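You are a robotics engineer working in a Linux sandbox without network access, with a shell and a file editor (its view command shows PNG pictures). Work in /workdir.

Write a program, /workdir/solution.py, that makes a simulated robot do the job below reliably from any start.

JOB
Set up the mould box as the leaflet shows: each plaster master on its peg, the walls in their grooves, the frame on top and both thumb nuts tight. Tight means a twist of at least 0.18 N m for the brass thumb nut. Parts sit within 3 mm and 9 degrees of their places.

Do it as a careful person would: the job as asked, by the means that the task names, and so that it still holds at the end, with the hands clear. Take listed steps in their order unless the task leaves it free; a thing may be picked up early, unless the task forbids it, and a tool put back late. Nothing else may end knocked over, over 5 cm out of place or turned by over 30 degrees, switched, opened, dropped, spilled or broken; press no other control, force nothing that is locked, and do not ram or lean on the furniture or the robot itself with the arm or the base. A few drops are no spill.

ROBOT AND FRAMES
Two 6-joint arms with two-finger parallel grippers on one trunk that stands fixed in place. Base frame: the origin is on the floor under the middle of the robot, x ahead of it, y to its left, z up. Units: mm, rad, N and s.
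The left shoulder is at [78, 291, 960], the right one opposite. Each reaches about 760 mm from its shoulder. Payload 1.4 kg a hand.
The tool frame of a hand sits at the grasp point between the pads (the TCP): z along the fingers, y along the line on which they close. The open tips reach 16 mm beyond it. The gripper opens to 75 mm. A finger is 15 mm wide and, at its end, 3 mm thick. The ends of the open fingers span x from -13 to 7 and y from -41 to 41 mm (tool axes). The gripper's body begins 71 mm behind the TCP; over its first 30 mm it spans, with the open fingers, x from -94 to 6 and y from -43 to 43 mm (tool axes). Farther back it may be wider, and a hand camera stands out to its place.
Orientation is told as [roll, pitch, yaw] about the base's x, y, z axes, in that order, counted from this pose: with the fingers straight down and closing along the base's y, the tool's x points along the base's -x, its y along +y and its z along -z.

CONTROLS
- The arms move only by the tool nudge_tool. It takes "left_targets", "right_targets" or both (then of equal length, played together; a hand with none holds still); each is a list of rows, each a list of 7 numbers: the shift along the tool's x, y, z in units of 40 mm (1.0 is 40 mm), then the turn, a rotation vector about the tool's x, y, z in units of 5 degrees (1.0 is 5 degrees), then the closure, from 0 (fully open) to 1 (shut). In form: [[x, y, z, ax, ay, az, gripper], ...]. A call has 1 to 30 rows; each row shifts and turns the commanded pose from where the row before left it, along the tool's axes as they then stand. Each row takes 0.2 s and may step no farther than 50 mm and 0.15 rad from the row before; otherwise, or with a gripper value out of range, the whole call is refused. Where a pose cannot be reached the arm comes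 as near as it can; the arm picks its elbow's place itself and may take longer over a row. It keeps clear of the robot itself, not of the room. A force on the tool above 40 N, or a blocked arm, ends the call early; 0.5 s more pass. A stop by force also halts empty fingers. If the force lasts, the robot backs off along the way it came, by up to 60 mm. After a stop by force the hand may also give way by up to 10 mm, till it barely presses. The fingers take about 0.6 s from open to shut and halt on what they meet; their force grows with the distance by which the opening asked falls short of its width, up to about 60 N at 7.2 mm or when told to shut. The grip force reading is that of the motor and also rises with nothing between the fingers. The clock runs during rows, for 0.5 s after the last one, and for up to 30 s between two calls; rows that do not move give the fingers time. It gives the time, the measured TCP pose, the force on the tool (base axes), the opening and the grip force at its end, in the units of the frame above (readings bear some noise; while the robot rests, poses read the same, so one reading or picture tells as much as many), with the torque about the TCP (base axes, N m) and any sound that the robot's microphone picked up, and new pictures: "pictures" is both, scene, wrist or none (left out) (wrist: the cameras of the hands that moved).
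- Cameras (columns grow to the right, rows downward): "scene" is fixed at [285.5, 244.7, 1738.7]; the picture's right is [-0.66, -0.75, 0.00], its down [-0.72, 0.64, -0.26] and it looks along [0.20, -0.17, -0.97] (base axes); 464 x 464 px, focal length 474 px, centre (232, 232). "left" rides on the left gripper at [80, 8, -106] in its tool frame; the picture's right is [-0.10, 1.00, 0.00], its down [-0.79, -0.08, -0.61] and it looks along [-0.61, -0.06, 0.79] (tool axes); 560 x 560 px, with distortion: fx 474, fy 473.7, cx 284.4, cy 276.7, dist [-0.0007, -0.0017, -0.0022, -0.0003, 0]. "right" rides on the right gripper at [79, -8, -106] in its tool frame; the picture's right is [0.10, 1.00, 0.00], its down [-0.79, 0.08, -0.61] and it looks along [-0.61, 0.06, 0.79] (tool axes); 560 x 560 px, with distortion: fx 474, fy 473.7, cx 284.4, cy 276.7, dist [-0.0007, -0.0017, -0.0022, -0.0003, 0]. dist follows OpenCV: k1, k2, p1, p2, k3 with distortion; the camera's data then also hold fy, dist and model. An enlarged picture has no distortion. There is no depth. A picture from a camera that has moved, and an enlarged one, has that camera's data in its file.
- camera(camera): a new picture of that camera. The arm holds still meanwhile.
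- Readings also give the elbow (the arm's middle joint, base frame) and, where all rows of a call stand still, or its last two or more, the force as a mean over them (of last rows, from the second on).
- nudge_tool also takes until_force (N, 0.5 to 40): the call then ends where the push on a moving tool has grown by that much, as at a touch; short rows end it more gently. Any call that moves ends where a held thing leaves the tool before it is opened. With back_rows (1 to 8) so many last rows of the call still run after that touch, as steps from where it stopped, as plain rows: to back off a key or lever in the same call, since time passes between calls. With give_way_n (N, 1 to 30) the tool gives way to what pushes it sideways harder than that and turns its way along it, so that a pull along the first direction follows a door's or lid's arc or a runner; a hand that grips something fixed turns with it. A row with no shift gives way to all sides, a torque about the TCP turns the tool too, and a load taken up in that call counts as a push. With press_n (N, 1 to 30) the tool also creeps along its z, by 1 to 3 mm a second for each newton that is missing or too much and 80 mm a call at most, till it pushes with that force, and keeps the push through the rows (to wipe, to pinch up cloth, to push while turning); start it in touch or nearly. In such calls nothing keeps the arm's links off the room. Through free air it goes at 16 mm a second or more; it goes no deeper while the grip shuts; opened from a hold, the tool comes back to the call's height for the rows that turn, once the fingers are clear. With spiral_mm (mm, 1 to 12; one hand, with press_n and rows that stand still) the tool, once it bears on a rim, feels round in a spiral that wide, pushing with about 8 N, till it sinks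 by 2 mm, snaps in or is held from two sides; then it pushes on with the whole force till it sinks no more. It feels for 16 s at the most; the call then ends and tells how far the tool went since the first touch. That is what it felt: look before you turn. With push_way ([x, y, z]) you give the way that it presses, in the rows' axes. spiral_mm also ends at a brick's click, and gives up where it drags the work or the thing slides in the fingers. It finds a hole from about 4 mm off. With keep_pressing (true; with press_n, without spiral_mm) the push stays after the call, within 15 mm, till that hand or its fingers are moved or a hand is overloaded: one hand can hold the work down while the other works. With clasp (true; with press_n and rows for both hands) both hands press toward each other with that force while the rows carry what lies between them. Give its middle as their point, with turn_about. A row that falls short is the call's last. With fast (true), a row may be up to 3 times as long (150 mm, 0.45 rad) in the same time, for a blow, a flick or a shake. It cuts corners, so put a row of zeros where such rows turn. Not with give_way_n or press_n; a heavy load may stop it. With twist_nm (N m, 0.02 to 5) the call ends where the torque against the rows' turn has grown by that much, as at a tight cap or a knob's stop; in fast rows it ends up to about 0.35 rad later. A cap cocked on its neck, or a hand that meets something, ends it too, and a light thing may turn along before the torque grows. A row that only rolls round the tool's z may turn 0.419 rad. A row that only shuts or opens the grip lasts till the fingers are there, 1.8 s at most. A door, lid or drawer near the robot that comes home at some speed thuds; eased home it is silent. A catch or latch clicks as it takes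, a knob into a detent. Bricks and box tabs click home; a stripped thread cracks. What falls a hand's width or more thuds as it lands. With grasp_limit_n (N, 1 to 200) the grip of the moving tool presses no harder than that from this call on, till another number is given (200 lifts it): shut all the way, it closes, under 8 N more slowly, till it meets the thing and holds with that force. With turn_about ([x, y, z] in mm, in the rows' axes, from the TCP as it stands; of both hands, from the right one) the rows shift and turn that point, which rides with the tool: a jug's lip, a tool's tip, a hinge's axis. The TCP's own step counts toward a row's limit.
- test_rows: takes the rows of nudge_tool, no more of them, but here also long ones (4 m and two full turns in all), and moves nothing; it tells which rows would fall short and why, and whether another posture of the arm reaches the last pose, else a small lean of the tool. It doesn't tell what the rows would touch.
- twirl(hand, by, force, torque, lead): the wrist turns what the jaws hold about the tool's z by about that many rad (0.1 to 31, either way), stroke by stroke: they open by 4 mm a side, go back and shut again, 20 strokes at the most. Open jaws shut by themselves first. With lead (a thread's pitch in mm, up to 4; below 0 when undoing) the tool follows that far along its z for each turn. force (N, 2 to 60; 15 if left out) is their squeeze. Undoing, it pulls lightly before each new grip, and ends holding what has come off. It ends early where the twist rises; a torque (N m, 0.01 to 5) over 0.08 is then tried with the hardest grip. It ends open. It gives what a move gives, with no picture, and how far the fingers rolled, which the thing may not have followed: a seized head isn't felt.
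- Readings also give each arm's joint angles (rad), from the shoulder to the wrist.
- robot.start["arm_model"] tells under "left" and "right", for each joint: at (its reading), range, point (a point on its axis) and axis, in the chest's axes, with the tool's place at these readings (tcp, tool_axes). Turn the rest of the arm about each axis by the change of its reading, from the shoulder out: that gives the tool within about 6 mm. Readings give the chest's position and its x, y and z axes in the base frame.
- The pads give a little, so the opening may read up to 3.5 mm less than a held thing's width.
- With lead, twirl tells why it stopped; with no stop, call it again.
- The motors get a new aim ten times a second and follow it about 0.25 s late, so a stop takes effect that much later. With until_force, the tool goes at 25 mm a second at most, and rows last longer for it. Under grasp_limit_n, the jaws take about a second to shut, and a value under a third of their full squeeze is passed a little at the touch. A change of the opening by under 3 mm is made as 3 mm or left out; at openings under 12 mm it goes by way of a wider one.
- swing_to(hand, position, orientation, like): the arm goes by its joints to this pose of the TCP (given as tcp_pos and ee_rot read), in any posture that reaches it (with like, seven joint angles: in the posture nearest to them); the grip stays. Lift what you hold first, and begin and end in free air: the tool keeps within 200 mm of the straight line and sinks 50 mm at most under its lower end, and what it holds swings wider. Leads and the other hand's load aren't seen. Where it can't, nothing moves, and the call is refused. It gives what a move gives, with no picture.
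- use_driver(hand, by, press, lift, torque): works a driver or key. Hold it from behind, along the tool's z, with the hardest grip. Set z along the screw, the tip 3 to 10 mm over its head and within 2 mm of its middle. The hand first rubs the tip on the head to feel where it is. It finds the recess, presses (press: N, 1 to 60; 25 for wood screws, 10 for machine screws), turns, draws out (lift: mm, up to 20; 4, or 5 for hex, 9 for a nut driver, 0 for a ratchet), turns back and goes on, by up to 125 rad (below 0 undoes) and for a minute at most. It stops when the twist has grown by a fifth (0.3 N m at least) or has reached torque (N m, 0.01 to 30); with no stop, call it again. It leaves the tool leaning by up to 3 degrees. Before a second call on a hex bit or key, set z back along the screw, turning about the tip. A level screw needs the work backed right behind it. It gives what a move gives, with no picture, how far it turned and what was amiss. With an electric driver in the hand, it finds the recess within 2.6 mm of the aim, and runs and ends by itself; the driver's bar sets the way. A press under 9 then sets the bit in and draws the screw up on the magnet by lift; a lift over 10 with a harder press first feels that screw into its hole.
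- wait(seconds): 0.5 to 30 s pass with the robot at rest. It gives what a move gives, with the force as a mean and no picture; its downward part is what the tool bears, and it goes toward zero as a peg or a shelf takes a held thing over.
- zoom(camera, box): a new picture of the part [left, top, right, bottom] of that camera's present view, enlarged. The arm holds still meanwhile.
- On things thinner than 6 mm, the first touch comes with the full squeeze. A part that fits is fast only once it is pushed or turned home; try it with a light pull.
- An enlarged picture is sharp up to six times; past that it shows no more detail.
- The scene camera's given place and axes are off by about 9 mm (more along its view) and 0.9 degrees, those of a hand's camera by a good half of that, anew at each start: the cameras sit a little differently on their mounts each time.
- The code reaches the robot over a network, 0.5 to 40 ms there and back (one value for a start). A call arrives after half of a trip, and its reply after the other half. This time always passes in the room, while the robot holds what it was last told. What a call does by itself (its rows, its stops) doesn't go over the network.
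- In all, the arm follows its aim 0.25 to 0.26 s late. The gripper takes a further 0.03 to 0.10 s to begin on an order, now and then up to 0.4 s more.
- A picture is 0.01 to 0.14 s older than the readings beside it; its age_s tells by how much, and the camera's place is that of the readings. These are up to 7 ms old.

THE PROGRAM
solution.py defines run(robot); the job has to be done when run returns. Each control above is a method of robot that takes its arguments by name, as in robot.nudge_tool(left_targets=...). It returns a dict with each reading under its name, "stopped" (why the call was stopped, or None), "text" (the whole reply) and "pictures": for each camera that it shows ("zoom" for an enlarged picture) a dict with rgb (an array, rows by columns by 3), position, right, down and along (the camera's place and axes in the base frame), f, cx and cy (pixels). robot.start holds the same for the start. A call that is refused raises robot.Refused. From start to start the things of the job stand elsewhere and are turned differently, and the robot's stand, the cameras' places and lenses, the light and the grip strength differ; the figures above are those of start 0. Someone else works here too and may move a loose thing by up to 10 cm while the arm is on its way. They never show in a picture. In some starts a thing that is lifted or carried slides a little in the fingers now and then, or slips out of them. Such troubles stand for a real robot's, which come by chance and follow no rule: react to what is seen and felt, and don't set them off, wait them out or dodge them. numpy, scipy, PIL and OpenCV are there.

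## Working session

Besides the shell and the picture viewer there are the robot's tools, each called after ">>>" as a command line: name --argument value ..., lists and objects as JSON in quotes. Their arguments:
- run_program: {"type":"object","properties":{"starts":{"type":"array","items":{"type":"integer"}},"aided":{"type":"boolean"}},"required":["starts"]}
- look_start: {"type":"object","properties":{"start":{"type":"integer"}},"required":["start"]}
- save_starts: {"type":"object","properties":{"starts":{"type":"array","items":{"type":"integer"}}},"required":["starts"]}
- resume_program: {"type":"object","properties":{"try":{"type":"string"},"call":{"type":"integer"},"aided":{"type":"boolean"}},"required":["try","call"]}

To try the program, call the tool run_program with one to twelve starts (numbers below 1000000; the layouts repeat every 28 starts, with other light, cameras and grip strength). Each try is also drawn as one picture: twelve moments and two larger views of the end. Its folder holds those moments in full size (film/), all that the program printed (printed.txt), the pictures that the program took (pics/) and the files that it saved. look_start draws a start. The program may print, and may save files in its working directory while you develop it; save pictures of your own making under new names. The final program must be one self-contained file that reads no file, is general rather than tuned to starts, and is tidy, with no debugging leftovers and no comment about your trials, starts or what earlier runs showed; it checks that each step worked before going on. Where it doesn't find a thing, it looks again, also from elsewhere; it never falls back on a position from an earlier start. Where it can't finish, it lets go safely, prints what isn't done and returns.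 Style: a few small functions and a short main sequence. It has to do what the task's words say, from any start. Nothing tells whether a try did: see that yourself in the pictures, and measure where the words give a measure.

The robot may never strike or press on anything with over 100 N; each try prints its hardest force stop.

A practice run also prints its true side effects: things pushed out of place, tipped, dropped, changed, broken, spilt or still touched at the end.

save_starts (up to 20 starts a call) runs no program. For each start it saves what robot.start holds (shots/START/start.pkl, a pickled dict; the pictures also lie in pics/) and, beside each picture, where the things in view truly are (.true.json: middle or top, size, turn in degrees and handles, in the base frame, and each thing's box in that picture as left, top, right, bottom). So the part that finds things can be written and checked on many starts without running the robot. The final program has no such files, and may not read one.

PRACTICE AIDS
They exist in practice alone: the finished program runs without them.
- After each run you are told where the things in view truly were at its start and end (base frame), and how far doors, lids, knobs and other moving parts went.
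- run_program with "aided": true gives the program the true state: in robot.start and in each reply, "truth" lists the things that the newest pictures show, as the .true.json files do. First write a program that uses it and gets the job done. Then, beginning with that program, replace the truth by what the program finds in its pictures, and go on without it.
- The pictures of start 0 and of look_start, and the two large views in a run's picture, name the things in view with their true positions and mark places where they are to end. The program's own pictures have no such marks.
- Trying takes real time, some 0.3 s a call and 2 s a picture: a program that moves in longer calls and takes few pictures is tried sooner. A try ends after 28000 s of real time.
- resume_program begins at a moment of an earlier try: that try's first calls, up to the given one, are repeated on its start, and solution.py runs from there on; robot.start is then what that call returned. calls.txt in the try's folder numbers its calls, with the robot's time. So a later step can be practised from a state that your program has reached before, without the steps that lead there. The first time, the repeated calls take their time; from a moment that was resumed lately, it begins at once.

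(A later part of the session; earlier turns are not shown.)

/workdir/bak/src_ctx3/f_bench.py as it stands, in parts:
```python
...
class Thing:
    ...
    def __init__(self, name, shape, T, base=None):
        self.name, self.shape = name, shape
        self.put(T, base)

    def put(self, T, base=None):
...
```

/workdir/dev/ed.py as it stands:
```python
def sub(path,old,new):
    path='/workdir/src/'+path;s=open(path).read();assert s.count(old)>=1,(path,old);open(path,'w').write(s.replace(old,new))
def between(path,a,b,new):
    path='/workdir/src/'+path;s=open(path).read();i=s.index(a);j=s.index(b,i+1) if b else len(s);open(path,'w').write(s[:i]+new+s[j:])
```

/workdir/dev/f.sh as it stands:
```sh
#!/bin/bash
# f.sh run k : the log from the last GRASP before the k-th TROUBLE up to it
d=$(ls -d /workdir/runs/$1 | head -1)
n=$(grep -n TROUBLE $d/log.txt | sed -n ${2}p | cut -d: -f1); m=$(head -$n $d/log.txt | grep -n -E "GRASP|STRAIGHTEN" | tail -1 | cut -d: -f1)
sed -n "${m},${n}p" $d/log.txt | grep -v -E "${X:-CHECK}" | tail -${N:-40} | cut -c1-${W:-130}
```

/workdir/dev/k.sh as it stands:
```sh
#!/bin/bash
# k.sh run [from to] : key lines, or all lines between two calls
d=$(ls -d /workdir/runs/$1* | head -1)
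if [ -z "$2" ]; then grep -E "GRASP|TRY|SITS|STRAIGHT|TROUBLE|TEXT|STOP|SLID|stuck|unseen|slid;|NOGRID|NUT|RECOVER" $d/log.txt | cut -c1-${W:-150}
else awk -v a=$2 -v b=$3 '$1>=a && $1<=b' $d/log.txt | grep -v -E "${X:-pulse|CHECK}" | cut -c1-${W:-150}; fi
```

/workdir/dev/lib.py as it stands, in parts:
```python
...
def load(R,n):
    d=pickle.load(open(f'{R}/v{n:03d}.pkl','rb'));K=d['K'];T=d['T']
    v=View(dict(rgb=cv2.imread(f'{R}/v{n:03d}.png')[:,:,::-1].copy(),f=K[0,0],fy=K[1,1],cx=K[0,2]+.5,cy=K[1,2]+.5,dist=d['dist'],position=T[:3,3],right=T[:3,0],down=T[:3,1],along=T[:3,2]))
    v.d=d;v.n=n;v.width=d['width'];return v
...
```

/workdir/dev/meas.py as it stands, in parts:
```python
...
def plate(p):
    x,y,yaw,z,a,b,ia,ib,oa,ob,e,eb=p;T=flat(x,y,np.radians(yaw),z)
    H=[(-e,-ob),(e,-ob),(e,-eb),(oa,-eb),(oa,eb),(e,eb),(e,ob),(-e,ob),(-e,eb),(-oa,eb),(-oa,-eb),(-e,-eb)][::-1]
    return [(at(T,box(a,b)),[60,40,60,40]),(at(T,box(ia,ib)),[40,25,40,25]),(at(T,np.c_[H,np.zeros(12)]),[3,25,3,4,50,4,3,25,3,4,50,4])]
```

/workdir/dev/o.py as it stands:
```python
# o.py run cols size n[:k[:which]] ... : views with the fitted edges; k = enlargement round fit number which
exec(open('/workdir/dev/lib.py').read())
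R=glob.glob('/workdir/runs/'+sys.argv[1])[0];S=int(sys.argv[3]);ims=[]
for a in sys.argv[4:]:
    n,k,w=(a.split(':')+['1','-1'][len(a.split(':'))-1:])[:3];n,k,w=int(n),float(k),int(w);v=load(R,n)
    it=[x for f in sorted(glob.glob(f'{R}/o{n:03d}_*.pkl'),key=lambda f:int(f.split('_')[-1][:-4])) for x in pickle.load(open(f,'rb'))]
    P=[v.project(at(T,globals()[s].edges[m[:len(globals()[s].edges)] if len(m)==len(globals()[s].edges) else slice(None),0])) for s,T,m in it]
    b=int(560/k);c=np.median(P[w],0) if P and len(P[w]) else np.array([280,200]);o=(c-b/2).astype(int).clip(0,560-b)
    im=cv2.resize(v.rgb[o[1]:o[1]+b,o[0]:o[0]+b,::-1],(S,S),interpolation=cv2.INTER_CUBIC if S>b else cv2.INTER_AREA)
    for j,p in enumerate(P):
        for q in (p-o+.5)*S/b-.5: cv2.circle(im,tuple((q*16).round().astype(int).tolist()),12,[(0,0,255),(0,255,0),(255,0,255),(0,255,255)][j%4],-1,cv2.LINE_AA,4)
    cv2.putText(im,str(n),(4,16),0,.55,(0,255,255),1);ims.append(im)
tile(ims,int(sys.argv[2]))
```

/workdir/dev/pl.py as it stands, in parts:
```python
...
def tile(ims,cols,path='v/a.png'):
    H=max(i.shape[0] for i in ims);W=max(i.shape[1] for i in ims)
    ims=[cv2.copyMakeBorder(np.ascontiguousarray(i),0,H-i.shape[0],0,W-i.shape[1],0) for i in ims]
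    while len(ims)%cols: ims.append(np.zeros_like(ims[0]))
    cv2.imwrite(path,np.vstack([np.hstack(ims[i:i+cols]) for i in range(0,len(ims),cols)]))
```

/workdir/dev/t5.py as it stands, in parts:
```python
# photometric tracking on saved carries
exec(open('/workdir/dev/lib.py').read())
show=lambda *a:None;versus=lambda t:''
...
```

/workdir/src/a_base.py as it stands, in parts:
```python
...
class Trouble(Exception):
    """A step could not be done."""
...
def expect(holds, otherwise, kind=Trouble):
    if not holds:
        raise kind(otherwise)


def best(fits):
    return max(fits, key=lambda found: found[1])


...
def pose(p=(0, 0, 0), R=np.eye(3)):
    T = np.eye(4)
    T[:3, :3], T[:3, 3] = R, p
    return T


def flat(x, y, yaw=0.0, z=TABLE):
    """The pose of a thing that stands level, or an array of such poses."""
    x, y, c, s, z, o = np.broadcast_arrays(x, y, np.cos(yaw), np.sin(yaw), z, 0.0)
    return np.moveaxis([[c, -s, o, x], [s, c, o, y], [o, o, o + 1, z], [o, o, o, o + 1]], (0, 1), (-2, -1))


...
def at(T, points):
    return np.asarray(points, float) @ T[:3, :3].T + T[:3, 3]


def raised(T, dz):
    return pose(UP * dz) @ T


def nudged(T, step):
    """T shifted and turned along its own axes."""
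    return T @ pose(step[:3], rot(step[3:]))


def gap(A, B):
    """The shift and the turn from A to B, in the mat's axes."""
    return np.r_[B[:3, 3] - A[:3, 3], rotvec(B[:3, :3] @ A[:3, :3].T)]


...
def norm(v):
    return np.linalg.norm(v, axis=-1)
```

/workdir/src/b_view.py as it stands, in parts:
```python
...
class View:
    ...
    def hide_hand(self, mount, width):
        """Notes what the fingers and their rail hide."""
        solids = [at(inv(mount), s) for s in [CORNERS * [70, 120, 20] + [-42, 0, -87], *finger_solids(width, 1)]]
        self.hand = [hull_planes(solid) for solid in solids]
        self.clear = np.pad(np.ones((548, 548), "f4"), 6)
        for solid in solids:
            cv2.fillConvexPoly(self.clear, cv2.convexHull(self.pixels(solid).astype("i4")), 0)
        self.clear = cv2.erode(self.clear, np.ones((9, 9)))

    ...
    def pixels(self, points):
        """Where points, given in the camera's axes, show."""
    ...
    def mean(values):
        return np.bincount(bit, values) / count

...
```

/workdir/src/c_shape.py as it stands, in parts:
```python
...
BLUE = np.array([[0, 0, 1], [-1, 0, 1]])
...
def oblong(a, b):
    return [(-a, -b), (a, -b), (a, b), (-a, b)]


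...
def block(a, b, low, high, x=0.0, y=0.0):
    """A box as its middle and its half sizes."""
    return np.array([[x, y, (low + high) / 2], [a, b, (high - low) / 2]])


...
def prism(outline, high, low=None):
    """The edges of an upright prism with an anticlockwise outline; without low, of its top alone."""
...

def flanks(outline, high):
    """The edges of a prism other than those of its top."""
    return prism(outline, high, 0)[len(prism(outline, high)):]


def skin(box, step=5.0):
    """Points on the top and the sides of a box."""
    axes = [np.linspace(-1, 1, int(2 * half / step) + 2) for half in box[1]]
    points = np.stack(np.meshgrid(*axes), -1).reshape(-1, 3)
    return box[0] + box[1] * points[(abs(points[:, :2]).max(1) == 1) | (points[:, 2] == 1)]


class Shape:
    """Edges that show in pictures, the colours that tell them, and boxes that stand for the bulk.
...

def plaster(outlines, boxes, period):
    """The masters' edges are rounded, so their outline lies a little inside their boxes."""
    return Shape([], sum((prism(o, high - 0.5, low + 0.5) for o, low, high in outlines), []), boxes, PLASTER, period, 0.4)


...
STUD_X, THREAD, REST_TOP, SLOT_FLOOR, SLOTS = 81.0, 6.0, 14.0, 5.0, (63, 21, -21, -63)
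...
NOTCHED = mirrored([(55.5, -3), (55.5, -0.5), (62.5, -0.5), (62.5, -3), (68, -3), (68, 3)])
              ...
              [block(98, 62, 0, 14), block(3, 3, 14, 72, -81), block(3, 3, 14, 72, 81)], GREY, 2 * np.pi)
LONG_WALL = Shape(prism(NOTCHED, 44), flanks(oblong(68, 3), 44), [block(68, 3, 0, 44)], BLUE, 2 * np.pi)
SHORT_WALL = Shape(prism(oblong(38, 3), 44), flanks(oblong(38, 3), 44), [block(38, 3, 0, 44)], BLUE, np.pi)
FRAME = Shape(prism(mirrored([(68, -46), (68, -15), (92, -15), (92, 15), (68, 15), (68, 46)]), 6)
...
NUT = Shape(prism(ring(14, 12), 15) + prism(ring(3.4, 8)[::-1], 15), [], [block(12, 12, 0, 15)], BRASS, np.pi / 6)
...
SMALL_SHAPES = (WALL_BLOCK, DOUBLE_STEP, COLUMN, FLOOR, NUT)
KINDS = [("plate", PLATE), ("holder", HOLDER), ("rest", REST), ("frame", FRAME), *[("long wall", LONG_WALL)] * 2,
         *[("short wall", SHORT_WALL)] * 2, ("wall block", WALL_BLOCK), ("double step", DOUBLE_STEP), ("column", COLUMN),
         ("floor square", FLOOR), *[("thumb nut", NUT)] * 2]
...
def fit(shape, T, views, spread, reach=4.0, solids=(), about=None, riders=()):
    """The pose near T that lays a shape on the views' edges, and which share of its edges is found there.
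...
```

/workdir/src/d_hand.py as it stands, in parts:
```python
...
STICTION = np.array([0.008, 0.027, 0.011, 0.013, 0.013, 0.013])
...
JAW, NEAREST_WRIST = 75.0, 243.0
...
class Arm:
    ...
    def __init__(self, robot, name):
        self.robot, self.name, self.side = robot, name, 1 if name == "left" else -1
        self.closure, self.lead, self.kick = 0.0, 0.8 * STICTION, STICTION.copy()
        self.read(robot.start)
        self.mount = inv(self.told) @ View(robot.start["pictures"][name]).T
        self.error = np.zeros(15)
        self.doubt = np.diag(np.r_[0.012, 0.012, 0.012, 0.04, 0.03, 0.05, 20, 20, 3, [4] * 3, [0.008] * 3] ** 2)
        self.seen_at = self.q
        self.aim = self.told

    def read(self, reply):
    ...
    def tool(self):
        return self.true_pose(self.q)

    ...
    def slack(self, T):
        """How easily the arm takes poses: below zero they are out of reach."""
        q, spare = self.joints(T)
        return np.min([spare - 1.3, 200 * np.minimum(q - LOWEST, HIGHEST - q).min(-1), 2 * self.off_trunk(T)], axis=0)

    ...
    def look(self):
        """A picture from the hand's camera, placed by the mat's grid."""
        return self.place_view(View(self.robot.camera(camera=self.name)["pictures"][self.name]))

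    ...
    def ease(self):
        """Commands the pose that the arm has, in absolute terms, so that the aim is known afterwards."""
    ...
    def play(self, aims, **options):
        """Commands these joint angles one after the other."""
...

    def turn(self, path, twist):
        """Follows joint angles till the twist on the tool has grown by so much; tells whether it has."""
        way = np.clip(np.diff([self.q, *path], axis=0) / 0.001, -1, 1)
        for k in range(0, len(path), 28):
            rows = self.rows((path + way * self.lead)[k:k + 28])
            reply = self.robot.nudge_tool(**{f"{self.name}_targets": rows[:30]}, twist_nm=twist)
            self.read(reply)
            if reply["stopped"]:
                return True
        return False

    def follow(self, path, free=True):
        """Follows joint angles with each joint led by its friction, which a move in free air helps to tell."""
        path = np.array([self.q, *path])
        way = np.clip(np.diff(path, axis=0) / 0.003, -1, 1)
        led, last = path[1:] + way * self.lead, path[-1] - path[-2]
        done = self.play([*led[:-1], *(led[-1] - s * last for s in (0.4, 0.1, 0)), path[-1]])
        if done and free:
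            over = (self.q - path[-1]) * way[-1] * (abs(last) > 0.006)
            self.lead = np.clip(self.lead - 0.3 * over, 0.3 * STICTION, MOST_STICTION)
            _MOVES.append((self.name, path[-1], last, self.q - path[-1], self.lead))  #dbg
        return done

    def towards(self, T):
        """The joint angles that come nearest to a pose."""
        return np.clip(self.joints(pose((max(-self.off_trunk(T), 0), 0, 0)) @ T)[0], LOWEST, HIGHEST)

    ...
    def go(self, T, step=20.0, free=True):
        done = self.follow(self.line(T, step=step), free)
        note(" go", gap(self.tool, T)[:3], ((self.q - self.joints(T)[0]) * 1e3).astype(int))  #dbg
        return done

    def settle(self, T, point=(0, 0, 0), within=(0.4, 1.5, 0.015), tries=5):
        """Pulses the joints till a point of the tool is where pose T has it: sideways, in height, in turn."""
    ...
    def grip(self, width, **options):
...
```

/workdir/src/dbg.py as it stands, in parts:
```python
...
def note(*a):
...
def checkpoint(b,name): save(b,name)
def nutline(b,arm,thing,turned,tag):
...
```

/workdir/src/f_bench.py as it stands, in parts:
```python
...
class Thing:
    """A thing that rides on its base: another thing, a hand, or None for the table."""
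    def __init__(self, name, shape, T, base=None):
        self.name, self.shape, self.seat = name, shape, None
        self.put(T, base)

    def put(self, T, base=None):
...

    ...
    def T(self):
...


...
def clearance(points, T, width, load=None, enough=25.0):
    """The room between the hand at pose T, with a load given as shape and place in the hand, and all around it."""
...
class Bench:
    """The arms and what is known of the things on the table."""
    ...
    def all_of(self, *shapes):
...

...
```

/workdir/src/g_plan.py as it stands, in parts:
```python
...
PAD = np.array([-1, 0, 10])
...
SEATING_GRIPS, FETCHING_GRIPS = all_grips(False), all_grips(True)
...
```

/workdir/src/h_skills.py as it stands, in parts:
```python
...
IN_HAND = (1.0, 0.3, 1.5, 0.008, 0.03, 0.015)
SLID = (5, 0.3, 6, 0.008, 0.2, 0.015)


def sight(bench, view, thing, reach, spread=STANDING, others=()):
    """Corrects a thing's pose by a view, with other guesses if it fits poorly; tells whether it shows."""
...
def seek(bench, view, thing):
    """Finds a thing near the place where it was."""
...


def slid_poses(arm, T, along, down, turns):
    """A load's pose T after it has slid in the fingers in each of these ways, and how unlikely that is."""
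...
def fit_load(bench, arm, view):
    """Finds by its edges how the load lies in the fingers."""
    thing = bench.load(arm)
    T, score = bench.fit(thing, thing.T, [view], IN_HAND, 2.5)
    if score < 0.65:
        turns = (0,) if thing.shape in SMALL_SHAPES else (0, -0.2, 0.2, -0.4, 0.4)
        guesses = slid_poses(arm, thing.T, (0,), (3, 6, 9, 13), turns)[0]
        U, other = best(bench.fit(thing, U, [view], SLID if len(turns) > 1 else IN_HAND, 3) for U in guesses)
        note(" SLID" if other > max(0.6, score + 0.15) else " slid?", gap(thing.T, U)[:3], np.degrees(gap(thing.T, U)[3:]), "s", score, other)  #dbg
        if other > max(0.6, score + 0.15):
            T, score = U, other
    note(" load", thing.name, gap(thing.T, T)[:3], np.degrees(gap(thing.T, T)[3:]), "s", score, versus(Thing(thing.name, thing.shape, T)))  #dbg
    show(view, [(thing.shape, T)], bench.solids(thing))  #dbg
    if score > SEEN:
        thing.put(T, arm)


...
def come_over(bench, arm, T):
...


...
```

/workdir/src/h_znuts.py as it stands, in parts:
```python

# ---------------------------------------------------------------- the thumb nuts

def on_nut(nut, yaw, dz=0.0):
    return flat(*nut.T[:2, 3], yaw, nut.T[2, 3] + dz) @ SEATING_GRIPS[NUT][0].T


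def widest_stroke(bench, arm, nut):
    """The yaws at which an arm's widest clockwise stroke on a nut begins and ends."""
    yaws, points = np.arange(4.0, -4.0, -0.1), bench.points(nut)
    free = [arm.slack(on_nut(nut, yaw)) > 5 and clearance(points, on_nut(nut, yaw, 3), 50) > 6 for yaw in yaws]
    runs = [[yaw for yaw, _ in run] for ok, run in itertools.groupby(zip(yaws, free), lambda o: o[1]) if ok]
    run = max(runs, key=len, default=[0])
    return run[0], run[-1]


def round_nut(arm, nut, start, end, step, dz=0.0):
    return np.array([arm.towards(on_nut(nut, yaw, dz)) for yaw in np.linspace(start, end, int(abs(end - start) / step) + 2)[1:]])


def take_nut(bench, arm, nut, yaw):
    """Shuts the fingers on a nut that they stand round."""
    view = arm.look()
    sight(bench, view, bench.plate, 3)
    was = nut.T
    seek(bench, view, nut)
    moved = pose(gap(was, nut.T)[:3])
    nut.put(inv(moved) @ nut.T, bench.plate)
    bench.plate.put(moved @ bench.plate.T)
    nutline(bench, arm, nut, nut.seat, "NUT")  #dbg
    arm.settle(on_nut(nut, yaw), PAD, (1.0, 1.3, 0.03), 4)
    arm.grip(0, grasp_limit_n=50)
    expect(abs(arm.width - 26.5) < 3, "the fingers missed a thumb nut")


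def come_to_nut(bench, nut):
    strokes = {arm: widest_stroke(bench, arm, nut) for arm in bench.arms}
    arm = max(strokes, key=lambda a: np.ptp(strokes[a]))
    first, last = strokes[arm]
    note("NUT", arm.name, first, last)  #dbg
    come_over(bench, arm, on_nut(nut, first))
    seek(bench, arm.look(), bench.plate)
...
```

```bash
cd /workdir; grep -E "NUT|TEXT|EASE" runs/032_start13/log.txt | cut -c1-470
```

```text
673 NUT left 1.4 -2.7
679 NUT nut [409.0, 26.0, 806.0] -69.0 tilt 0 [798.0, 813.0] plate ([353.0, 84.0], -46.0) tool (-0.3,-1.4,16.4) q5 1.97 F (-1.3,0.8,-0.9) Mz -0.04 t 1194.5
696 NUT 0.25:0.12 0.50:0.13 0.75:0.07 1.00:0.06 1.25:0.09 1.50:0.08 1.75:0.11 2.00:0.12 2.25:0.10 2.50:0.08 2.75:0.08 3.00:0.13 3.25:0.13 3.50:0.15 3.75:0.19 4.00:0.21 25.9 (1.6,-1.3,0.3)
697 NUT eased Mz -0.07
699 NUT nut [409.0, 26.0, 805.0] 64.0 tilt 0 [798.0, 813.0] plate ([353.0, 84.0], -46.0) tool (1.4,1.2,15.2) q5 -1.8 F (2.2,-0.8,-0.4) Mz -0.09 t 1215.4
699 NUT frame {'name': 'clamping frame', 'centre': [353.0, 85.0, 795.0], 'size': [184.0, 92.0, 6.0], 'yaw': -46.0, 'tilt': 0, 'foot_top_z': [792.0, 798.0]}
700 NUT left 1.5 -2.7
707 NUT nut [297.0, 143.0, 806.0] -13.0 tilt 0 [798.0, 813.0] plate ([353.0, 84.0], -46.0) tool (0,-0.2,14.4) q5 1.94 F (-1.2,0.7,-1.4) Mz 0.00 t 1230.4
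729 NUT 0.20:0.13 0.40:0.11 0.60:0.11 0.80:0.11 1.00:0.11 1.20:0.12 1.40:0.11 1.60:0.12 1.80:0.12 2.00:0.13 2.20:0.12 2.40:0.10 2.60:0.11 2.80:0.15 3.00:0.14 3.20:0.20 3.40:0.22 3.60:0.24 3.80:0.27 4.00:0.28 4.20:0.35 25.4 (1,-1.4,-2.3)
730 NUT eased Mz -0.05
732 NUT nut [297.0, 143.0, 805.0] 107.0 tilt 0 [798.0, 813.0] plate ([353.0, 84.0], -46.0) tool (1.2,-1.3,13.8) q5 -1.93 F (-2.2,1.2,-0.4) Mz -0.06 t 1254.7
732 NUT frame {'name': 'clamping frame', 'centre': [353.0, 85.0, 795.0], 'size': [184.0, 92.0, 6.0], 'yaw': -46.0, 'tilt': 0, 'foot_top_z': [792.0, 798.0]}
735 NUT nut [297.0, 143.0, 805.0] 107.0 tilt 0 [798.0, 813.0] plate ([353.0, 84.0], -46.0) tool (1.4,-2.3,17.6) q5 1.93 F (1.8,-1.1,0.4) Mz -0.03 t 1263.9
741 NUT 0.20:0.38 0.40:0.42 0.60:0.49 25.4 (-0.4,0.3,-1.4)
742 NUT eased Mz 0.01
744 NUT nut [297.0, 143.0, 805.0] 76.0 tilt 0 [798.0, 813.0] plate ([353.0, 84.0], -46.0) tool (-0.3,0.3,14.9) q5 1.38 F (-1.4,0.5,0.4) Mz -0.03 t 1272.3
744 NUT frame {'name': 'clamping frame', 'centre': [353.0, 85.0, 795.0], 'size': [184.0, 92.0, 6.0], 'yaw': -46.0, 'tilt': 0, 'foot_top_z': [792.0, 798.0]}
745 NUT left 1.4 -2.7
751 NUT nut [408.0, 26.0, 805.0] 64.0 tilt 0 [798.0, 813.0] plate ([353.0, 84.0], -46.0) tool (-2.2,-0.1,15.2) q5 1.97 F (-1.5,0.5,-1.3) Mz 0.01 t 1281.9
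759 NUT 0.10:0.36 0.20:0.38 0.30:0.41 0.40:0.41 0.50:0.41 0.60:0.51 25.2 (-1.2,-1.1,-1.4)
760 NUT eased Mz -0.05
762 NUT nut [408.0, 25.0, 805.0] 35.0 tilt 0 [798.0, 813.0] plate ([353.0, 84.0], -47.0) tool (-1,-0.8,14.9) q5 1.42 F (-2.7,2.3,-0.2) Mz 0.00 t 1291.6
762 NUT frame {'name': 'clamping frame', 'centre': [354.0, 85.0, 795.0], 'size': [184.0, 92.0, 6.0], 'yaw': -47.0, 'tilt': 0, 'foot_top_z': [792.0, 798.0]}
763 NUT left 1.5 -2.7
769 NUT nut [298.0, 144.0, 805.0] 75.0 tilt 0 [798.0, 813.0] plate ([353.0, 84.0], -47.0) tool (-0.1,0.1,13.7) q5 1.94 F (1,-1.3,-0.3) Mz 0.00 t 1301.2
816 NUT 0.10:0.51 0.20:0.56 0.30:0.65 0.40:0.57 0.50:0.60 0.60:0.38 0.70:0.40 0.80:0.42 0.90:0.41 1.00:0.45 1.10:0.43 1.20:0.40 1.30:0.47 1.40:0.60 1.50:0.43 1.60:0.47 1.70:0.48 1.80:0.48 1.90:0.42 2.00:0.53 2.10:0.57 2.20:0.31 2.30:0.39 2.40:0.35 2.50:0.37 2.60:0.43 2.70:0.56 2.80:0.61 2.90:0.43 3.00:0.38 3.10:0.43 3.20:0.42 3.30:0.49 3.40:0.67 3.50:0.40 3.60:0.46 3.70:0.53 3.80:0.62 3.90:0.49 4.00:0.51 4.10:0.86 4.20:0.77 25.9 (8.6,-13.8,-3.2)
817 NUT eased Mz 0.09
819 NUT nut [307.0, 130.0, 805.0] -126.0 tilt 0 [797.0, 812.0] plate ([242.0, 82.0], -143.0) tool (7.6,-13,11.7) q5 -1.9 F (-0.9,-0.5,-0.5) Mz 0.00 t 1345.5
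819 NUT frame {'name': 'clamping frame', 'centre': [242.0, 82.0, 795.0], 'size': [184.0, 92.0, 6.0], 'yaw': -143.0, 'tilt': 0, 'foot_top_z': [792.0, 798.0]}
822 NUT nut [306.0, 131.0, 806.0] -125.0 tilt 1 [798.0, 813.0] plate ([242.0, 82.0], -143.0) tool (-6.1,8.8,18.6) q5 1.93 F (3.2,-0.7,0.3) Mz -0.06 t 1354.5
841 TEXT nudge_tool ['stopped in row 2 (left hand): the held thing left the tool; the commanded pose is now the measured one']
869 NUT 0.10:0.40 0.20:0.55 0.30:0.65 0.40:0.57 0.50:0.45 0.60:0.84 0.70:0.86 0.80:0.68 0.90:0.91 1.00:1.03 1.10:0.95 1.20:0.48 1.30:0.80 1.40:0.00 1.50:0.07 1.60:0.07 1.70:0.05 1.80:0.08 1.90:0.06 2.00:0.02 2.10:0.06 2.20:0.08 2.30:0.07 2.40:0.12 2.50:0.07 2.60:0.06 2.70:0.06 2.80:0.04 2.90:0.08 3.00:0.09 3.10:0.06 3.20:0.04 3.30:0.06 3.40:0.08 3.50:0.08 3.60:0.13 3.70:0.10 3.80:0.10 3.90:0.10 4.00:0.11 4.10:0.10 4.20:0.10 0.0 (44.3,-20.9,-1.8)
870 NUT eased Mz -0.02
872 NUT nut [315.0, 138.0, 807.0] -137.0 tilt 2 [799.0, 815.0] plate ([245.0, 98.0], -151.0) tool (47.7,-24.1,14.4) q5 -1.96 F (-0.3,0.3,-0.9) Mz -0.04 t 1399.5
872 NUT frame {'name': 'clamping frame', 'centre': [244.0, 98.0, 795.0], 'size': [184.0, 92.0, 6.0], 'yaw': -150.0, 'tilt': 2, 'foot_top_z': [789.0, 800.0]}
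```

```bash
cd /workdir && python3 - <<'E'
exec(open('/workdir/dev/ed.py').read())
between('d_hand.py','    def turn(self, path, twist):','    def follow(','''    def grind(self, path):
        """Follows joint angles from the first on, and keeps up the push that they make."""
        self.play(path[1:] + np.clip(np.diff(path, axis=0) / 0.001, -1, 1) * self.lead)

''')
sub('d_hand.py','''        self.closure, self.lead, self.kick = 0.0, 0.8 * STICTION, STICTION.copy()
''','''        self.closure, self.lead, self.kick, self.idle_twists = 0.0, 0.8 * STICTION, STICTION.copy(), [0.12]
''')
sub('f_bench.py','''        self.name, self.shape, self.seat = name, shape, None
''','''        self.name, self.shape = name, shape
        self.seat, self.turns, self.twist = None, 0.0, 0.0
''')
open('/workdir/src/h_znuts.py','w').write('''

# ---------------------------------------------------------------- the thumb nuts

FREE_TURNS, MOST_TURNS, SNUG, TIGHT, ROUND_NUT = 5.0, 8.0, 0.13, 0.26, 50.0


def on_nut(nut, yaw, dz=0.0):
    return flat(*nut.T[:2, 3], yaw, nut.T[2, 3] + dz) @ SEATING_GRIPS[NUT][0].T


def widest_stroke(bench, arm, nut):
    """The yaws at which an arm's widest clockwise stroke on a nut begins and ends."""
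    points = bench.points(nut)

    def free(yaw):
        return min(arm.slack(on_nut(nut, yaw, dz)) for dz in (-30, 50)) > 3 and clearance(points, on_nut(nut, yaw, 3), ROUND_NUT) > 6

    run = max((list(run) for ok, run in itertools.groupby(np.arange(3.4, -3.4, -0.1), free) if ok), key=len, default=[0])
    return run[0], run[-1]


def round_nut(arm, nut, start, end, dz=0.0):
    return np.array([arm.towards(on_nut(nut, yaw, dz)) for yaw in np.linspace(start, end, int(abs(end - start) / 0.125) + 2)])


def take_nut(bench, arm, nut, yaw):
    """Shuts the fingers on a nut that they stand round; where the nut has moved, so has the plate."""
    view = arm.look()
    sight(bench, view, bench.plate, 3)
    local, was = nut.local, nut.T
    seek(bench, view, nut)
    bench.plate.put(pose(gap(was, nut.T)[:3]) @ bench.plate.T)
    nut.local = local
    nutline(bench, arm, nut, nut.seat, "nut")  #dbg
    arm.settle(on_nut(nut, yaw), PAD, (1.0, 1.3, 0.03), 4)
    arm.grip(0, grasp_limit_n=55)
    expect(abs(arm.width - 26.5) < 3, "the fingers missed a thumb nut", Lost)


def stroke(arm, nut, yaw, last, twist):
    """Turns a nut toward the last yaw or till it takes a twist, pressing the plate to the table; returns the yaw reached."""
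    depth, felt = 0.0, [0.0, 0.0 if nut.turns < FREE_TURNS - 1 else 0.1]
    while yaw > last + 0.01 and nut.twist < twist:
        press, step = (24, 0.15) if max(felt[-2:]) > 0.08 else (12, 0.6)
        while arm.push[2] < press - 5 and depth < 2.2 * press:
            depth += min(press - arm.push[2], 15)
            arm.grind(round_nut(arm, nut, yaw, yaw, -depth))
        step = min(step, yaw - last)
        arm.grind(round_nut(arm, nut, yaw, yaw - step, -depth))
        yaw, nut.turns = yaw - step, nut.turns + step / (2 * np.pi)
        if nut.turns < FREE_TURNS - 1:
            arm.idle_twists.append(arm.push[5])
        felt.append(arm.push[5] - np.median(arm.idle_twists))
        nut.twist = min(felt[-2:]) if len(felt) > 3 else 0.0
    note("  NUT turns", nut.turns, "depth", depth, "F", arm.push[:3], "idle", np.median(arm.idle_twists), (np.array(felt[2:]) * 100).astype(int))  #dbg
    arm.ease()
    arm.grip(ROUND_NUT)
    nut.local = raised(nut.seat, -min(nut.turns, THREAD))
    return yaw


def screw(bench, nut, turns, twist):
    """Screws a nut down, stroke by stroke, till it has made so many turns or takes a twist."""
    strokes = {arm: widest_stroke(bench, arm, nut) for arm in bench.arms}
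    arm = max(strokes, key=lambda a: np.ptp(strokes[a]))
    first, last = strokes[arm]
    note("NUT", arm.name, first, last)  #dbg
    expect(first > last, "a thumb nut is out of reach")
    come_over(bench, arm, on_nut(nut, first))
    seek(bench, arm.look(), bench.plate)
    arm.closure = 1 - ROUND_NUT / JAW
    arm.go(on_nut(nut, first, 18))
    arm.go(on_nut(nut, first), 6)
    while True:
        take_nut(bench, arm, nut, first)
        yaw = stroke(arm, nut, first, max(last, first - 2 * np.pi * (turns - nut.turns)), twist)
        if nut.twist >= twist or nut.turns > turns - 0.02:
            return arm.go(raised(arm.tool, 40), 14)
        arm.follow(round_nut(arm, nut, yaw, first)[1:])


def tighten(bench):
    """Runs both nuts down before either is drawn tight, since one alone would lever the frame up."""
    a, b = bench.all_of(NUT)
    for nut, turns, twist in ((a, FREE_TURNS, SNUG), (b, MOST_TURNS, SNUG), (a, MOST_TURNS, TIGHT), (b, MOST_TURNS, TIGHT)):
        if nut.twist < twist and nut.turns < turns - 0.02:
            screw(bench, nut, turns, twist)
            checkpoint(bench, "screwed")  #dbg
        if turns == MOST_TURNS and nut.twist < twist:
            nut.turns = FREE_TURNS
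            raise Trouble("a thumb nut does not draw tight")
''')
E
grep -n TROUBLE runs/023_start{0,9,1,2}/log.txt; N=60 dev/f.sh 023_start0 1 | grep -v pulse
```

```text
runs/023_start0/log.txt:56:45 TROUBLE the thumb nut is not where it was
runs/023_start0/log.txt:512:333 TROUBLE the long wall would not go in
runs/023_start0/log.txt:535:352 TROUBLE a part is out of reach
runs/023_start9/log.txt:92:73 TROUBLE the fingers missed the plate
runs/023_start9/log.txt:345:242 TROUBLE the fingers missed the floor square
runs/023_start9/log.txt:636:425 TROUBLE the plate is not where it was
runs/023_start1/log.txt:84:68 TROUBLE the fingers missed the wall block
runs/023_start1/log.txt:141:115 TROUBLE the wall block has moved
runs/023_start1/log.txt:158:128 TROUBLE the fingers missed the wall block
runs/023_start2/log.txt:126:97 TROUBLE the plate is not where it was
runs/023_start2/log.txt:237:187 TROUBLE the fingers missed the wall block
runs/023_start2/log.txt:304:241 TROUBLE the fingers missed the wall block
42 GRASP thumb nut left cost 0.69 at (351.8,41.2) lean 0.0 to (328,20)
43 right carry (240,-380,960) h 960.0 room 25.0 miss (0.5,-0.4,-0.8)
44 left carry (351,41,816) h 816.0 room 25.0 miss (1.2,2,-4.4)
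45  VIEW 20  (0.7,2.1,-1)
45  sight thumb nut (-0.5,-0.6,0) (0,0,0.9) s 0.44 T[-0.3,-0.7,0.5 y9 t0]
45 TROUBLE the thumb nut is not where it was
```

```bash
cd /workdir && N=90 X="pulse|CHECK| go |sight plate" dev/f.sh 023_start0 2 | head -60; X="pulse|CHECK" dev/k.sh 023_start0 333 352
```

```text
259 GRASP long wall left cost 4.67 at (569.1,354.3) lean 0.0 to (394,84.5)
261 left carry (571,349,836) h 821.64 room 13.2 miss (-1.6,-2.1,-0.6)
262  VIEW 81  (-0.2,-0.4,-0.2)
262  sight long wall (-0.4,-0.2,0) (0,0,-0.2) s 0.95 T[0.0,-0.1,0.0 y-0 t0]
266  VIEW 82  (0.7,-1.5,0.6)
266  sight long wall (0.1,0,0) (0,0,0) s 0.76 T[0.2,-0.1,0.0 y-0 t0]
275  grip 0 -> 5.4 42.8
275   grasp miss (0,4.1,5.5) (0,0.1,-0.1)
277  VIEW 83  (-0.4,-0.3,-0.6)
277  load long wall (-0.4,0.6,-0.6) (0.6,0.2,-0.5) s 0.78 T[1.1,-0.8,4.5 y0 t1]
279 left carry (388,87,826) h 874.09 room 20.12 miss (2.3,-1,3.4)
280  VIEW 84  (1.8,3,-0.6)
280  load long wall (0.2,0,-0.6) (-0.1,0.1,0.1) s 0.69 T[0.0,-0.6,3.5 y-0 t1]
282  VIEW 85  (-0.1,0.1,0.2)
282  load long wall (0,0.1,-0.1) (-0.1,-0.1,0) s 0.71 T[0.6,0.1,3.9 y-0 t1]
287   before (-1.3,-1.6,10.1) (-0.2,0.3,0.1)
288   landed (-0.3,-1.5,3.5) (-0.1,0.1,0.1) 2.31
290  VIEW 86  (0.2,-0.3,0.7)
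290  load long wall (0,0,0) (0,-0.1,-0.1) s 0.66 T[0.5,-0.4,3.6 y0 t0]
290   TRY 0 long wall (0,-0.6,3.6) (0,0.2,-0.1) depth 2.15 F (-2.7,0.1,5)
292  VIEW 87  (0.1,0.5,-1)
292  load long wall (0.2,-0.2,0) (-0.2,-0.2,0) s 0.7 T[0.0,-0.1,3.6 y0 t0]
297   before (-0.5,-0.3,10.3) (0.1,0,0)
298   landed (-0.8,-1.1,3.8) (0,-0.1,0.1) 1.98
300  VIEW 88  (0.3,-0.3,1.2)
300  load long wall (-0.1,0.1,0) (0,0,-0.1) s 0.65 T[0.5,0.1,4.1 y0 t0]
300   TRY 1 long wall (0,-0.1,4.1) (0.1,-0.3,-0.2) depth 1.61 F (-3.8,2.5,5.5)
302  VIEW 89  (-0.7,-0.3,-1.3)
302  load long wall (0.2,-0.2,0.1) (-0.2,-0.2,0) s 0.72 T[0.4,0.1,3.9 y0 t0]
304   before (1.3,-0.3,8.7) (0.2,-0.2,0)
305   landed (-0.4,-0.3,3.3) (0.2,0.1,0) 2.62
307  VIEW 90  (0.5,0.1,1.5)
307  load long wall (0.1,0,0.1) (0,-0.2,0) s 0.66 T[0.5,0.1,3.9 y0 t0]
307   TRY 2 long wall (-0.2,0,3.9) (0.2,0.2,0.1) depth 1.8 F (-5.5,2.7,4.8)
309  VIEW 91  (-0.3,-0.1,-1.4)
309  load long wall (0.1,-0.1,0) (-0.1,-0.1,0) s 0.72 T[0.2,-0.2,4.1 y0 t1]
309   before (-0.8,0,10.1) (0.1,0,0)
310   landed (-0.6,-0.3,4.2) (0,-0.3,0.1) 1.51
312  VIEW 92  (0.1,-0.4,1.2)
312  load long wall (0.1,0,0.1) (-0.1,-0.2,0) s 0.66 T[0.7,-0.1,3.6 y-1 t1]
312   TRY 3 long wall (-0.2,0,4.6) (0,-0.1,0.1) depth 1.26 F (-7.9,4.2,4.9)
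314  VIEW 93  (-0.1,-0.5,-1.1)
314  load long wall (0.1,0,0) (-0.1,-0.1,0) s 0.71 T[0.1,-0.0,4.1 y0 t0]
319   before (-0.5,-0.6,11.5) (-0.1,0.2,-0.1)
320   landed (-0.1,-0.6,4.1) (0,-0.1,0) 1.83
322  VIEW 94  (0.1,0.1,1.1)
322  slid? (0.5,-0.3,-0.7) (-0.1,-0.1,0.2) s 0.63 0.72
322  load long wall (0,0,0) (0,-0.1,0.1) s 0.63 T[0.4,0.3,4.4 y-0 t0]
322   TRY 4 long wall (0.2,-0.2,4.4) (0.2,0,0.2) depth 1.6 F (-3.5,1.4,5)
324  VIEW 95  (-0.3,-0.1,-1.1)
324  load long wall (0.2,-0.2,0) (-0.2,-0.2,0.1) s 0.71 T[-0.1,-0.4,4.4 y0 t0]
329   before (-3.5,-0.8,9.9) (-0.1,-0.1,0.1)
330   landed (-7.9,-0.3,8.7) (0,0.8,0.1) -3.64
332  VIEW 96  (1,1.2,1.5)
332  load long wall (0.3,-0.1,0) (-0.2,-0.5,-0.2) s 0.71 T[0.1,0.0,3.8 y-0 t1]
332   TRY 5 long wall (-8.6,-0.2,8.9) (0.7,1.3,0.2) depth -4.45 F (-4.3,1.8,6.8)
333  go (-0.2,-1.2,-0.2) (-3,-2,3,0,-1,-2)
333 TROUBLE the long wall would not go in
334  grip 17.4 -> 17.3 0.1
335  go (-0.9,-0.9,-0.7) (-2,-1,-1,0,0,0)
337  go (0,0,0) (0,0,0,0,0,0)
337 GRASP short wall left cost 0.39 at (447.3,321.6) lean 0.0 to (445.6,321)
338 left carry (447,323,844) h 844.0 room 25.0 miss (-4.4,-2.1,-1.5)
339  VIEW 97  (0,-2.1,-0.6)
339  sight short wall (1.8,0.5,0) (0,0,-0.1) s 0.91 T[0.4,-1.3,0.0 y-0 t0]
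340  go (-0.6,-0.4,3) (0,15,-13,7,1,-2)
341  VIEW 98  (0.2,-0.7,0.1)
341  sight short wall (0.1,0.1,0) (0,0,-0.1) s 0.85 T[0.5,-1.2,0.0 y-0 t0]
342  go (-2.7,-0.1,-0.2) (0,6,-13,4,0,-1)
346  grip 0 -> 5.1 59.6
346   grasp miss (0.4,-2,-0.5) (-1,-0.4,0)
347   slid; miss (-9.6,-1.6,-0.4) (0,1.8,0.1) F (-2.3,0.2,0.1,0,-0.1,0)
349  grip 17.6 -> 18.2 0.0
350  go (-4.5,0.8,-1) (0,6,-14,0,0,1)
352  VIEW 99  (-0.2,-0.3,0)
352  sight short wall (2.3,1.1,0) (0,0,-0.3) s 0.88 T[0.4,-1.2,0.0 y0 t0]
352 TROUBLE a part is out of reach
```

```bash
cd /workdir && X=CHECK dev/k.sh 023_start0 263 277 | grep -v sight; python3 dev/o.py 023_start0 3 480 82 83 85
```

```text
263  go (-1.1,-2.8,1) (-4,20,-36,21,0,1)
264  pulse (-1.1,-2.8,1) (4,0,0,4,-1,-2) (-1,0,-17,11,-1,-12)
265  pulse (-1.4,-0.5,-3.4) (0,0,10,-4,-1,5) (1,0,-9,5,1,-1)
266  VIEW 82  (0.7,-1.5,0.6)
267  pulse (-2,1.7,-5.9) (-2,10,0,0,2,2) (-2,-7,-14,9,3,2)
268  pulse (-2.9,-2.4,-8) (3,10,7,-4,-1,0) (0,2,-18,7,2,0)
269  pulse (-2.8,-0.5,-3.8) (0,0,11,-2,0,0) (0,0,-5,0,0,0)
270  pulse (-1.8,-0.2,-2.1) (0,0,6,-1,0,0) (0,0,-16,6,0,0)
271  go (-1.1,-0.1,4.7) (0,26,-34,15,2,0)
272  pulse (-1,-0.1,3.7) (0,-7,0,8,0,0) (0,6,-21,15,0,0)
273  pulse (-1.3,0,-2.2) (0,0,8,-4,0,0) (0,0,-10,3,0,0)
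274  pulse (-2.3,-0.6,-3) (0,0,11,-4,-1,0) (0,0,-21,8,0,0)
275  grip 0 -> 5.4 42.8
275   grasp miss (0,4.1,5.5) (0,0.1,-0.1)
276  go (0.6,0.6,1) (1,5,-7,6,0,1)
277  VIEW 83  (-0.4,-0.3,-0.6)
277  load long wall (-0.4,0.6,-0.6) (0.6,0.2,-0.5) s 0.78 T[1.1,-0.8,4.5 y0 t1]
```

View /workdir/v/a.png

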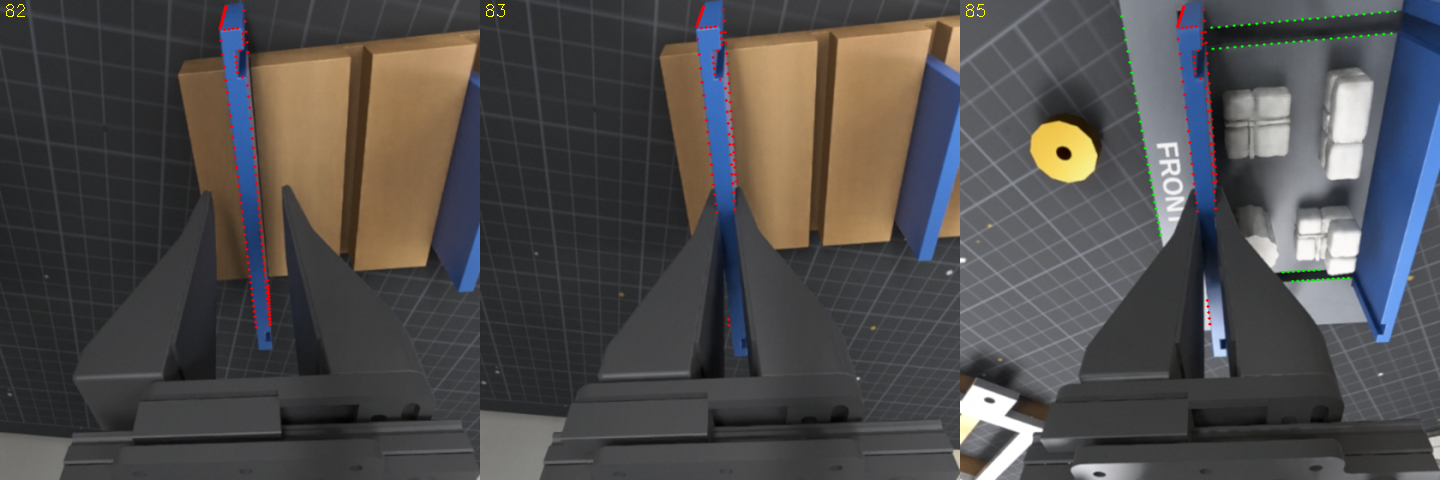

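```bash
cd /workdir && python3 - <<'E'
exec(open('/workdir/dev/lib.py').read())
ims=[]
for r,n in (('023_start0',83),('023_start7',87),('023_start13',60),('023_start9',60),('023_start1',30),('023_start2',50),('023_start7',96),('023_start13',95)):
    R='runs/'+r;v=load(R,n);im=v.rgb[:,:,::-1].copy();M=inv(v.d['mount'])
    for (x,z),c in (((28,-67),(0,0,255)),((20,-70),(0,255,0)),((12,-71),(255,0,0))):
        for p in v.pixels(at(M,[(x,y,z) for y in np.arange(-60,60,3.)])): cv2.circle(im,tuple(p.round().astype(int).tolist()),1,c,-1)
    cv2.putText(im,f"{r} {v.d['name']} w{v.width}",(4,360),0,.55,(0,255,255),1)
    ims.append(im[340:])
tile(ims,2)
E
```

```text
(no output)
```

View /workdir/v/a.png

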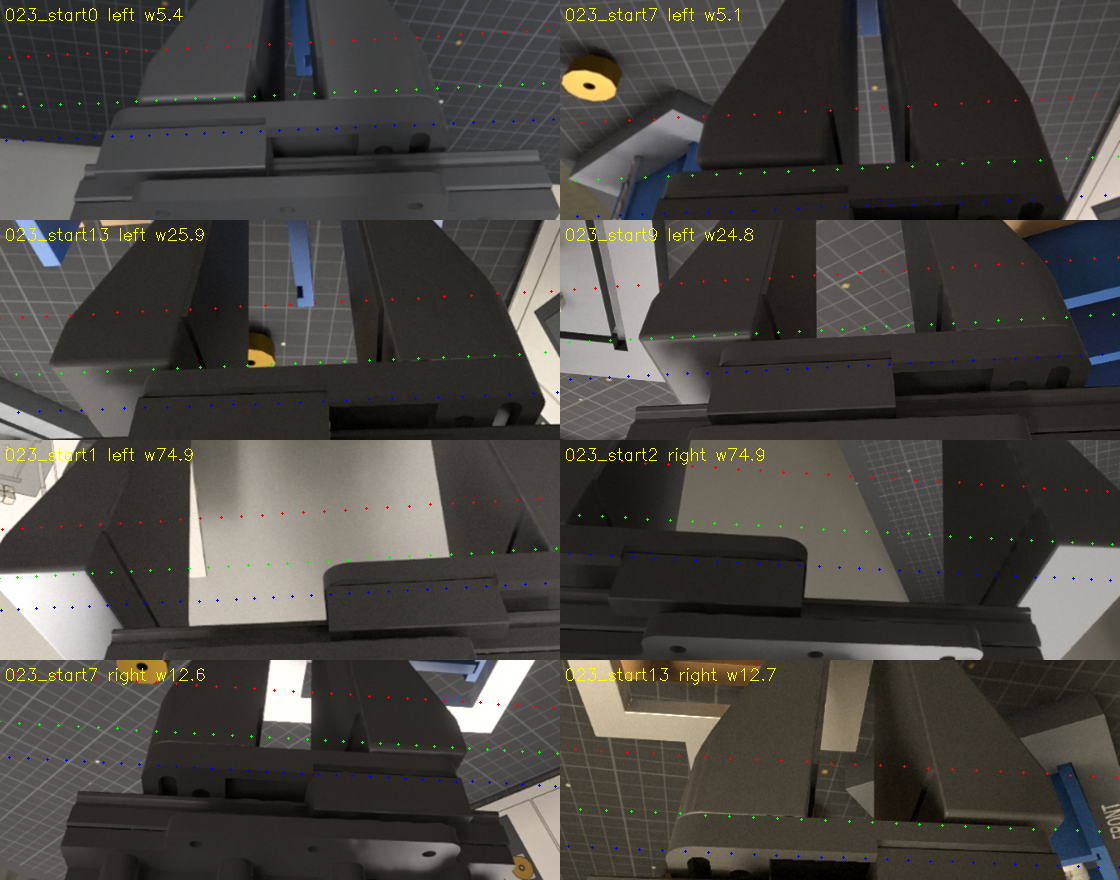

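```bash
cd /workdir && python3 - <<'E'
exec(open('/workdir/dev/ed.py').read())
sub('b_view.py','CORNERS * [70, 120, 20] + [-42, 0, -87]','CORNERS * [67, 120, 20] + [-45.5, 0, -89.5]')
E
cat > dev/t6.py <<'E'
# offline: how well fit_load finds simulated slides of walls and frame
exec(open('/workdir/dev/lib.py').read())
import re
def show(*a): pass
def versus(*a): return ''
class A: pass
cases=[]
for R in sorted(glob.glob('runs/02[23]_*')):
    n=None
    for l in open(R+'/log.txt'):
        m=re.search(r'VIEW (\d+)',l)
        if m: n=int(m[1])
        m=re.search(r' load (long wall|short wall|frame) .*T\[(\S+),(\S+),(\S+) ',l)
        if m and abs(float(m[4]))<1.0: cases.append((R,n,m[1]))
cases=cases[::int(sys.argv[1])]
res={}
for R,n,name in cases:
    v=load(R,n);v.hide_hand(v.d['mount'],v.width);sh=dict(KINDS)[name]
    it=[x for f in sorted(glob.glob(f'{R}/o{n:03d}_*.pkl'),key=lambda f:int(f.split('_')[-1][:-4])) for x in pickle.load(open(f,'rb'))]
    T0=it[0][1]
    arm=A();arm.tool=arm.T=v.d['tool'];b=Bench.__new__(Bench);b.arms=(arm,)
    out=[]
    for dz,turn in ((0,0),(2.5,0),(5,0),(9,0),(2,0.1)):
        pad=arm.tool@pose(PAD)
        t=Thing(name,sh,raised(nudged(pad,[0,0,0,0,turn,0])@inv(pad)@T0,dz),arm);b.things=[t]
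        fit_load(b,arm,v);e=gap(T0,t.T);out.append(norm(e[:3])+60*norm(e[3:]))
    res.setdefault(name,[]).append(out)
for k,o in res.items():
    o=np.array(o);print(k,len(o),'median',np.median(o,0),'share>2mm',(o>2).mean(0))
E
OMP_NUM_THREADS=1 timeout 550 python3 dev/t6.py 2
```

```text
long wall 37 median [0.26 2.24 4.86 8.59 3.89] share>2mm [0.   0.62 0.97 0.57 0.57]
short wall 29 median [0.17 2.11 4.48 8.26 6.97] share>2mm [0.   0.72 1.   0.72 0.86]
frame 4 median [0.13 0.39 0.75 0.13 0.62] share>2mm [0.   0.   0.   0.   0.25]
```

```bash
cd /workdir && python3 - <<'E'
exec(open('/workdir/dev/ed.py').read())
between('c_shape.py','def flanks(','def skin(','')
sub('c_shape.py','''def plaster(outlines''','''def wall(outline, half):
    """The short edges at a wall's ends count several times, since they alone tell its height in the hand."""
    top, flanks = prism(outline, 44), prism(oblong(half, 3), 44, 0)[len(prism(oblong(half, 3), 44)):]
    top, flanks = (edges + 3 * [e for e in edges if abs(e[1, 1]) > 0.9 and abs(e[0, 0]) > half - 1] for edges in (top, flanks))
    return top, flanks, [block(half, 3, 0, 44)], BLUE


def plaster(outlines''')
sub('c_shape.py','Shape(prism(NOTCHED, 44), flanks(oblong(68, 3), 44), [block(68, 3, 0, 44)], BLUE, 2 * np.pi)','Shape(*wall(NOTCHED, 68), 2 * np.pi)')
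sub('c_shape.py','Shape(prism(oblong(38, 3), 44), flanks(oblong(38, 3), 44), [block(38, 3, 0, 44)], BLUE, np.pi)','Shape(*wall(oblong(38, 3), 38), np.pi)')
between('h_skills.py','    if score < 0.65:\n        turns','    note(" load", thing.name','''    if score < (0.65 if thing.shape in SMALL_SHAPES else 0.93):
        turns = (0,) if thing.shape in SMALL_SHAPES else (0, -0.12, 0.12) + (-0.3, 0.3) * (score < 0.7)
        guesses = slid_poses(arm, thing.T, (0,), (0, 3, 6, 9, 13), turns)[0]
        U, other = best(bench.fit(thing, U, [view], IN_HAND, 2.5) for U in guesses)
        note(" SLID" if other > max(0.6, score + 0.08) else " slid?", gap(thing.T, U)[:3], np.degrees(gap(thing.T, U)[3:]), "s", score, other)  #dbg
        if other > max(0.6, score + 0.08):
            T, score = U, other
''')
sub('h_skills.py','SLID = (5, 0.3, 6, 0.008, 0.2, 0.015)\n','')
E
sed -i 's/^def wall(outline, half)/def wall_shape(outline, half)/; s/Shape(\*wall(/Shape(*wall_shape(/' src/c_shape.py
time OMP_NUM_THREADS=1 timeout 550 python3 dev/t6.py 2
```

```text
long wall 37 median [0.31 2.17 4.54 0.42 1.06] share>2mm [0.   0.68 0.76 0.24 0.19]
short wall 29 median [0.25 0.83 0.69 0.32 0.46] share>2mm [0.03 0.24 0.41 0.24 0.07]
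frame 4 median [0.13 0.39 0.75 0.16 0.41] share>2mm [0. 0. 0. 0. 0.]
real	0m42.727s
user	0m42.557s
sys	0m0.156s
```

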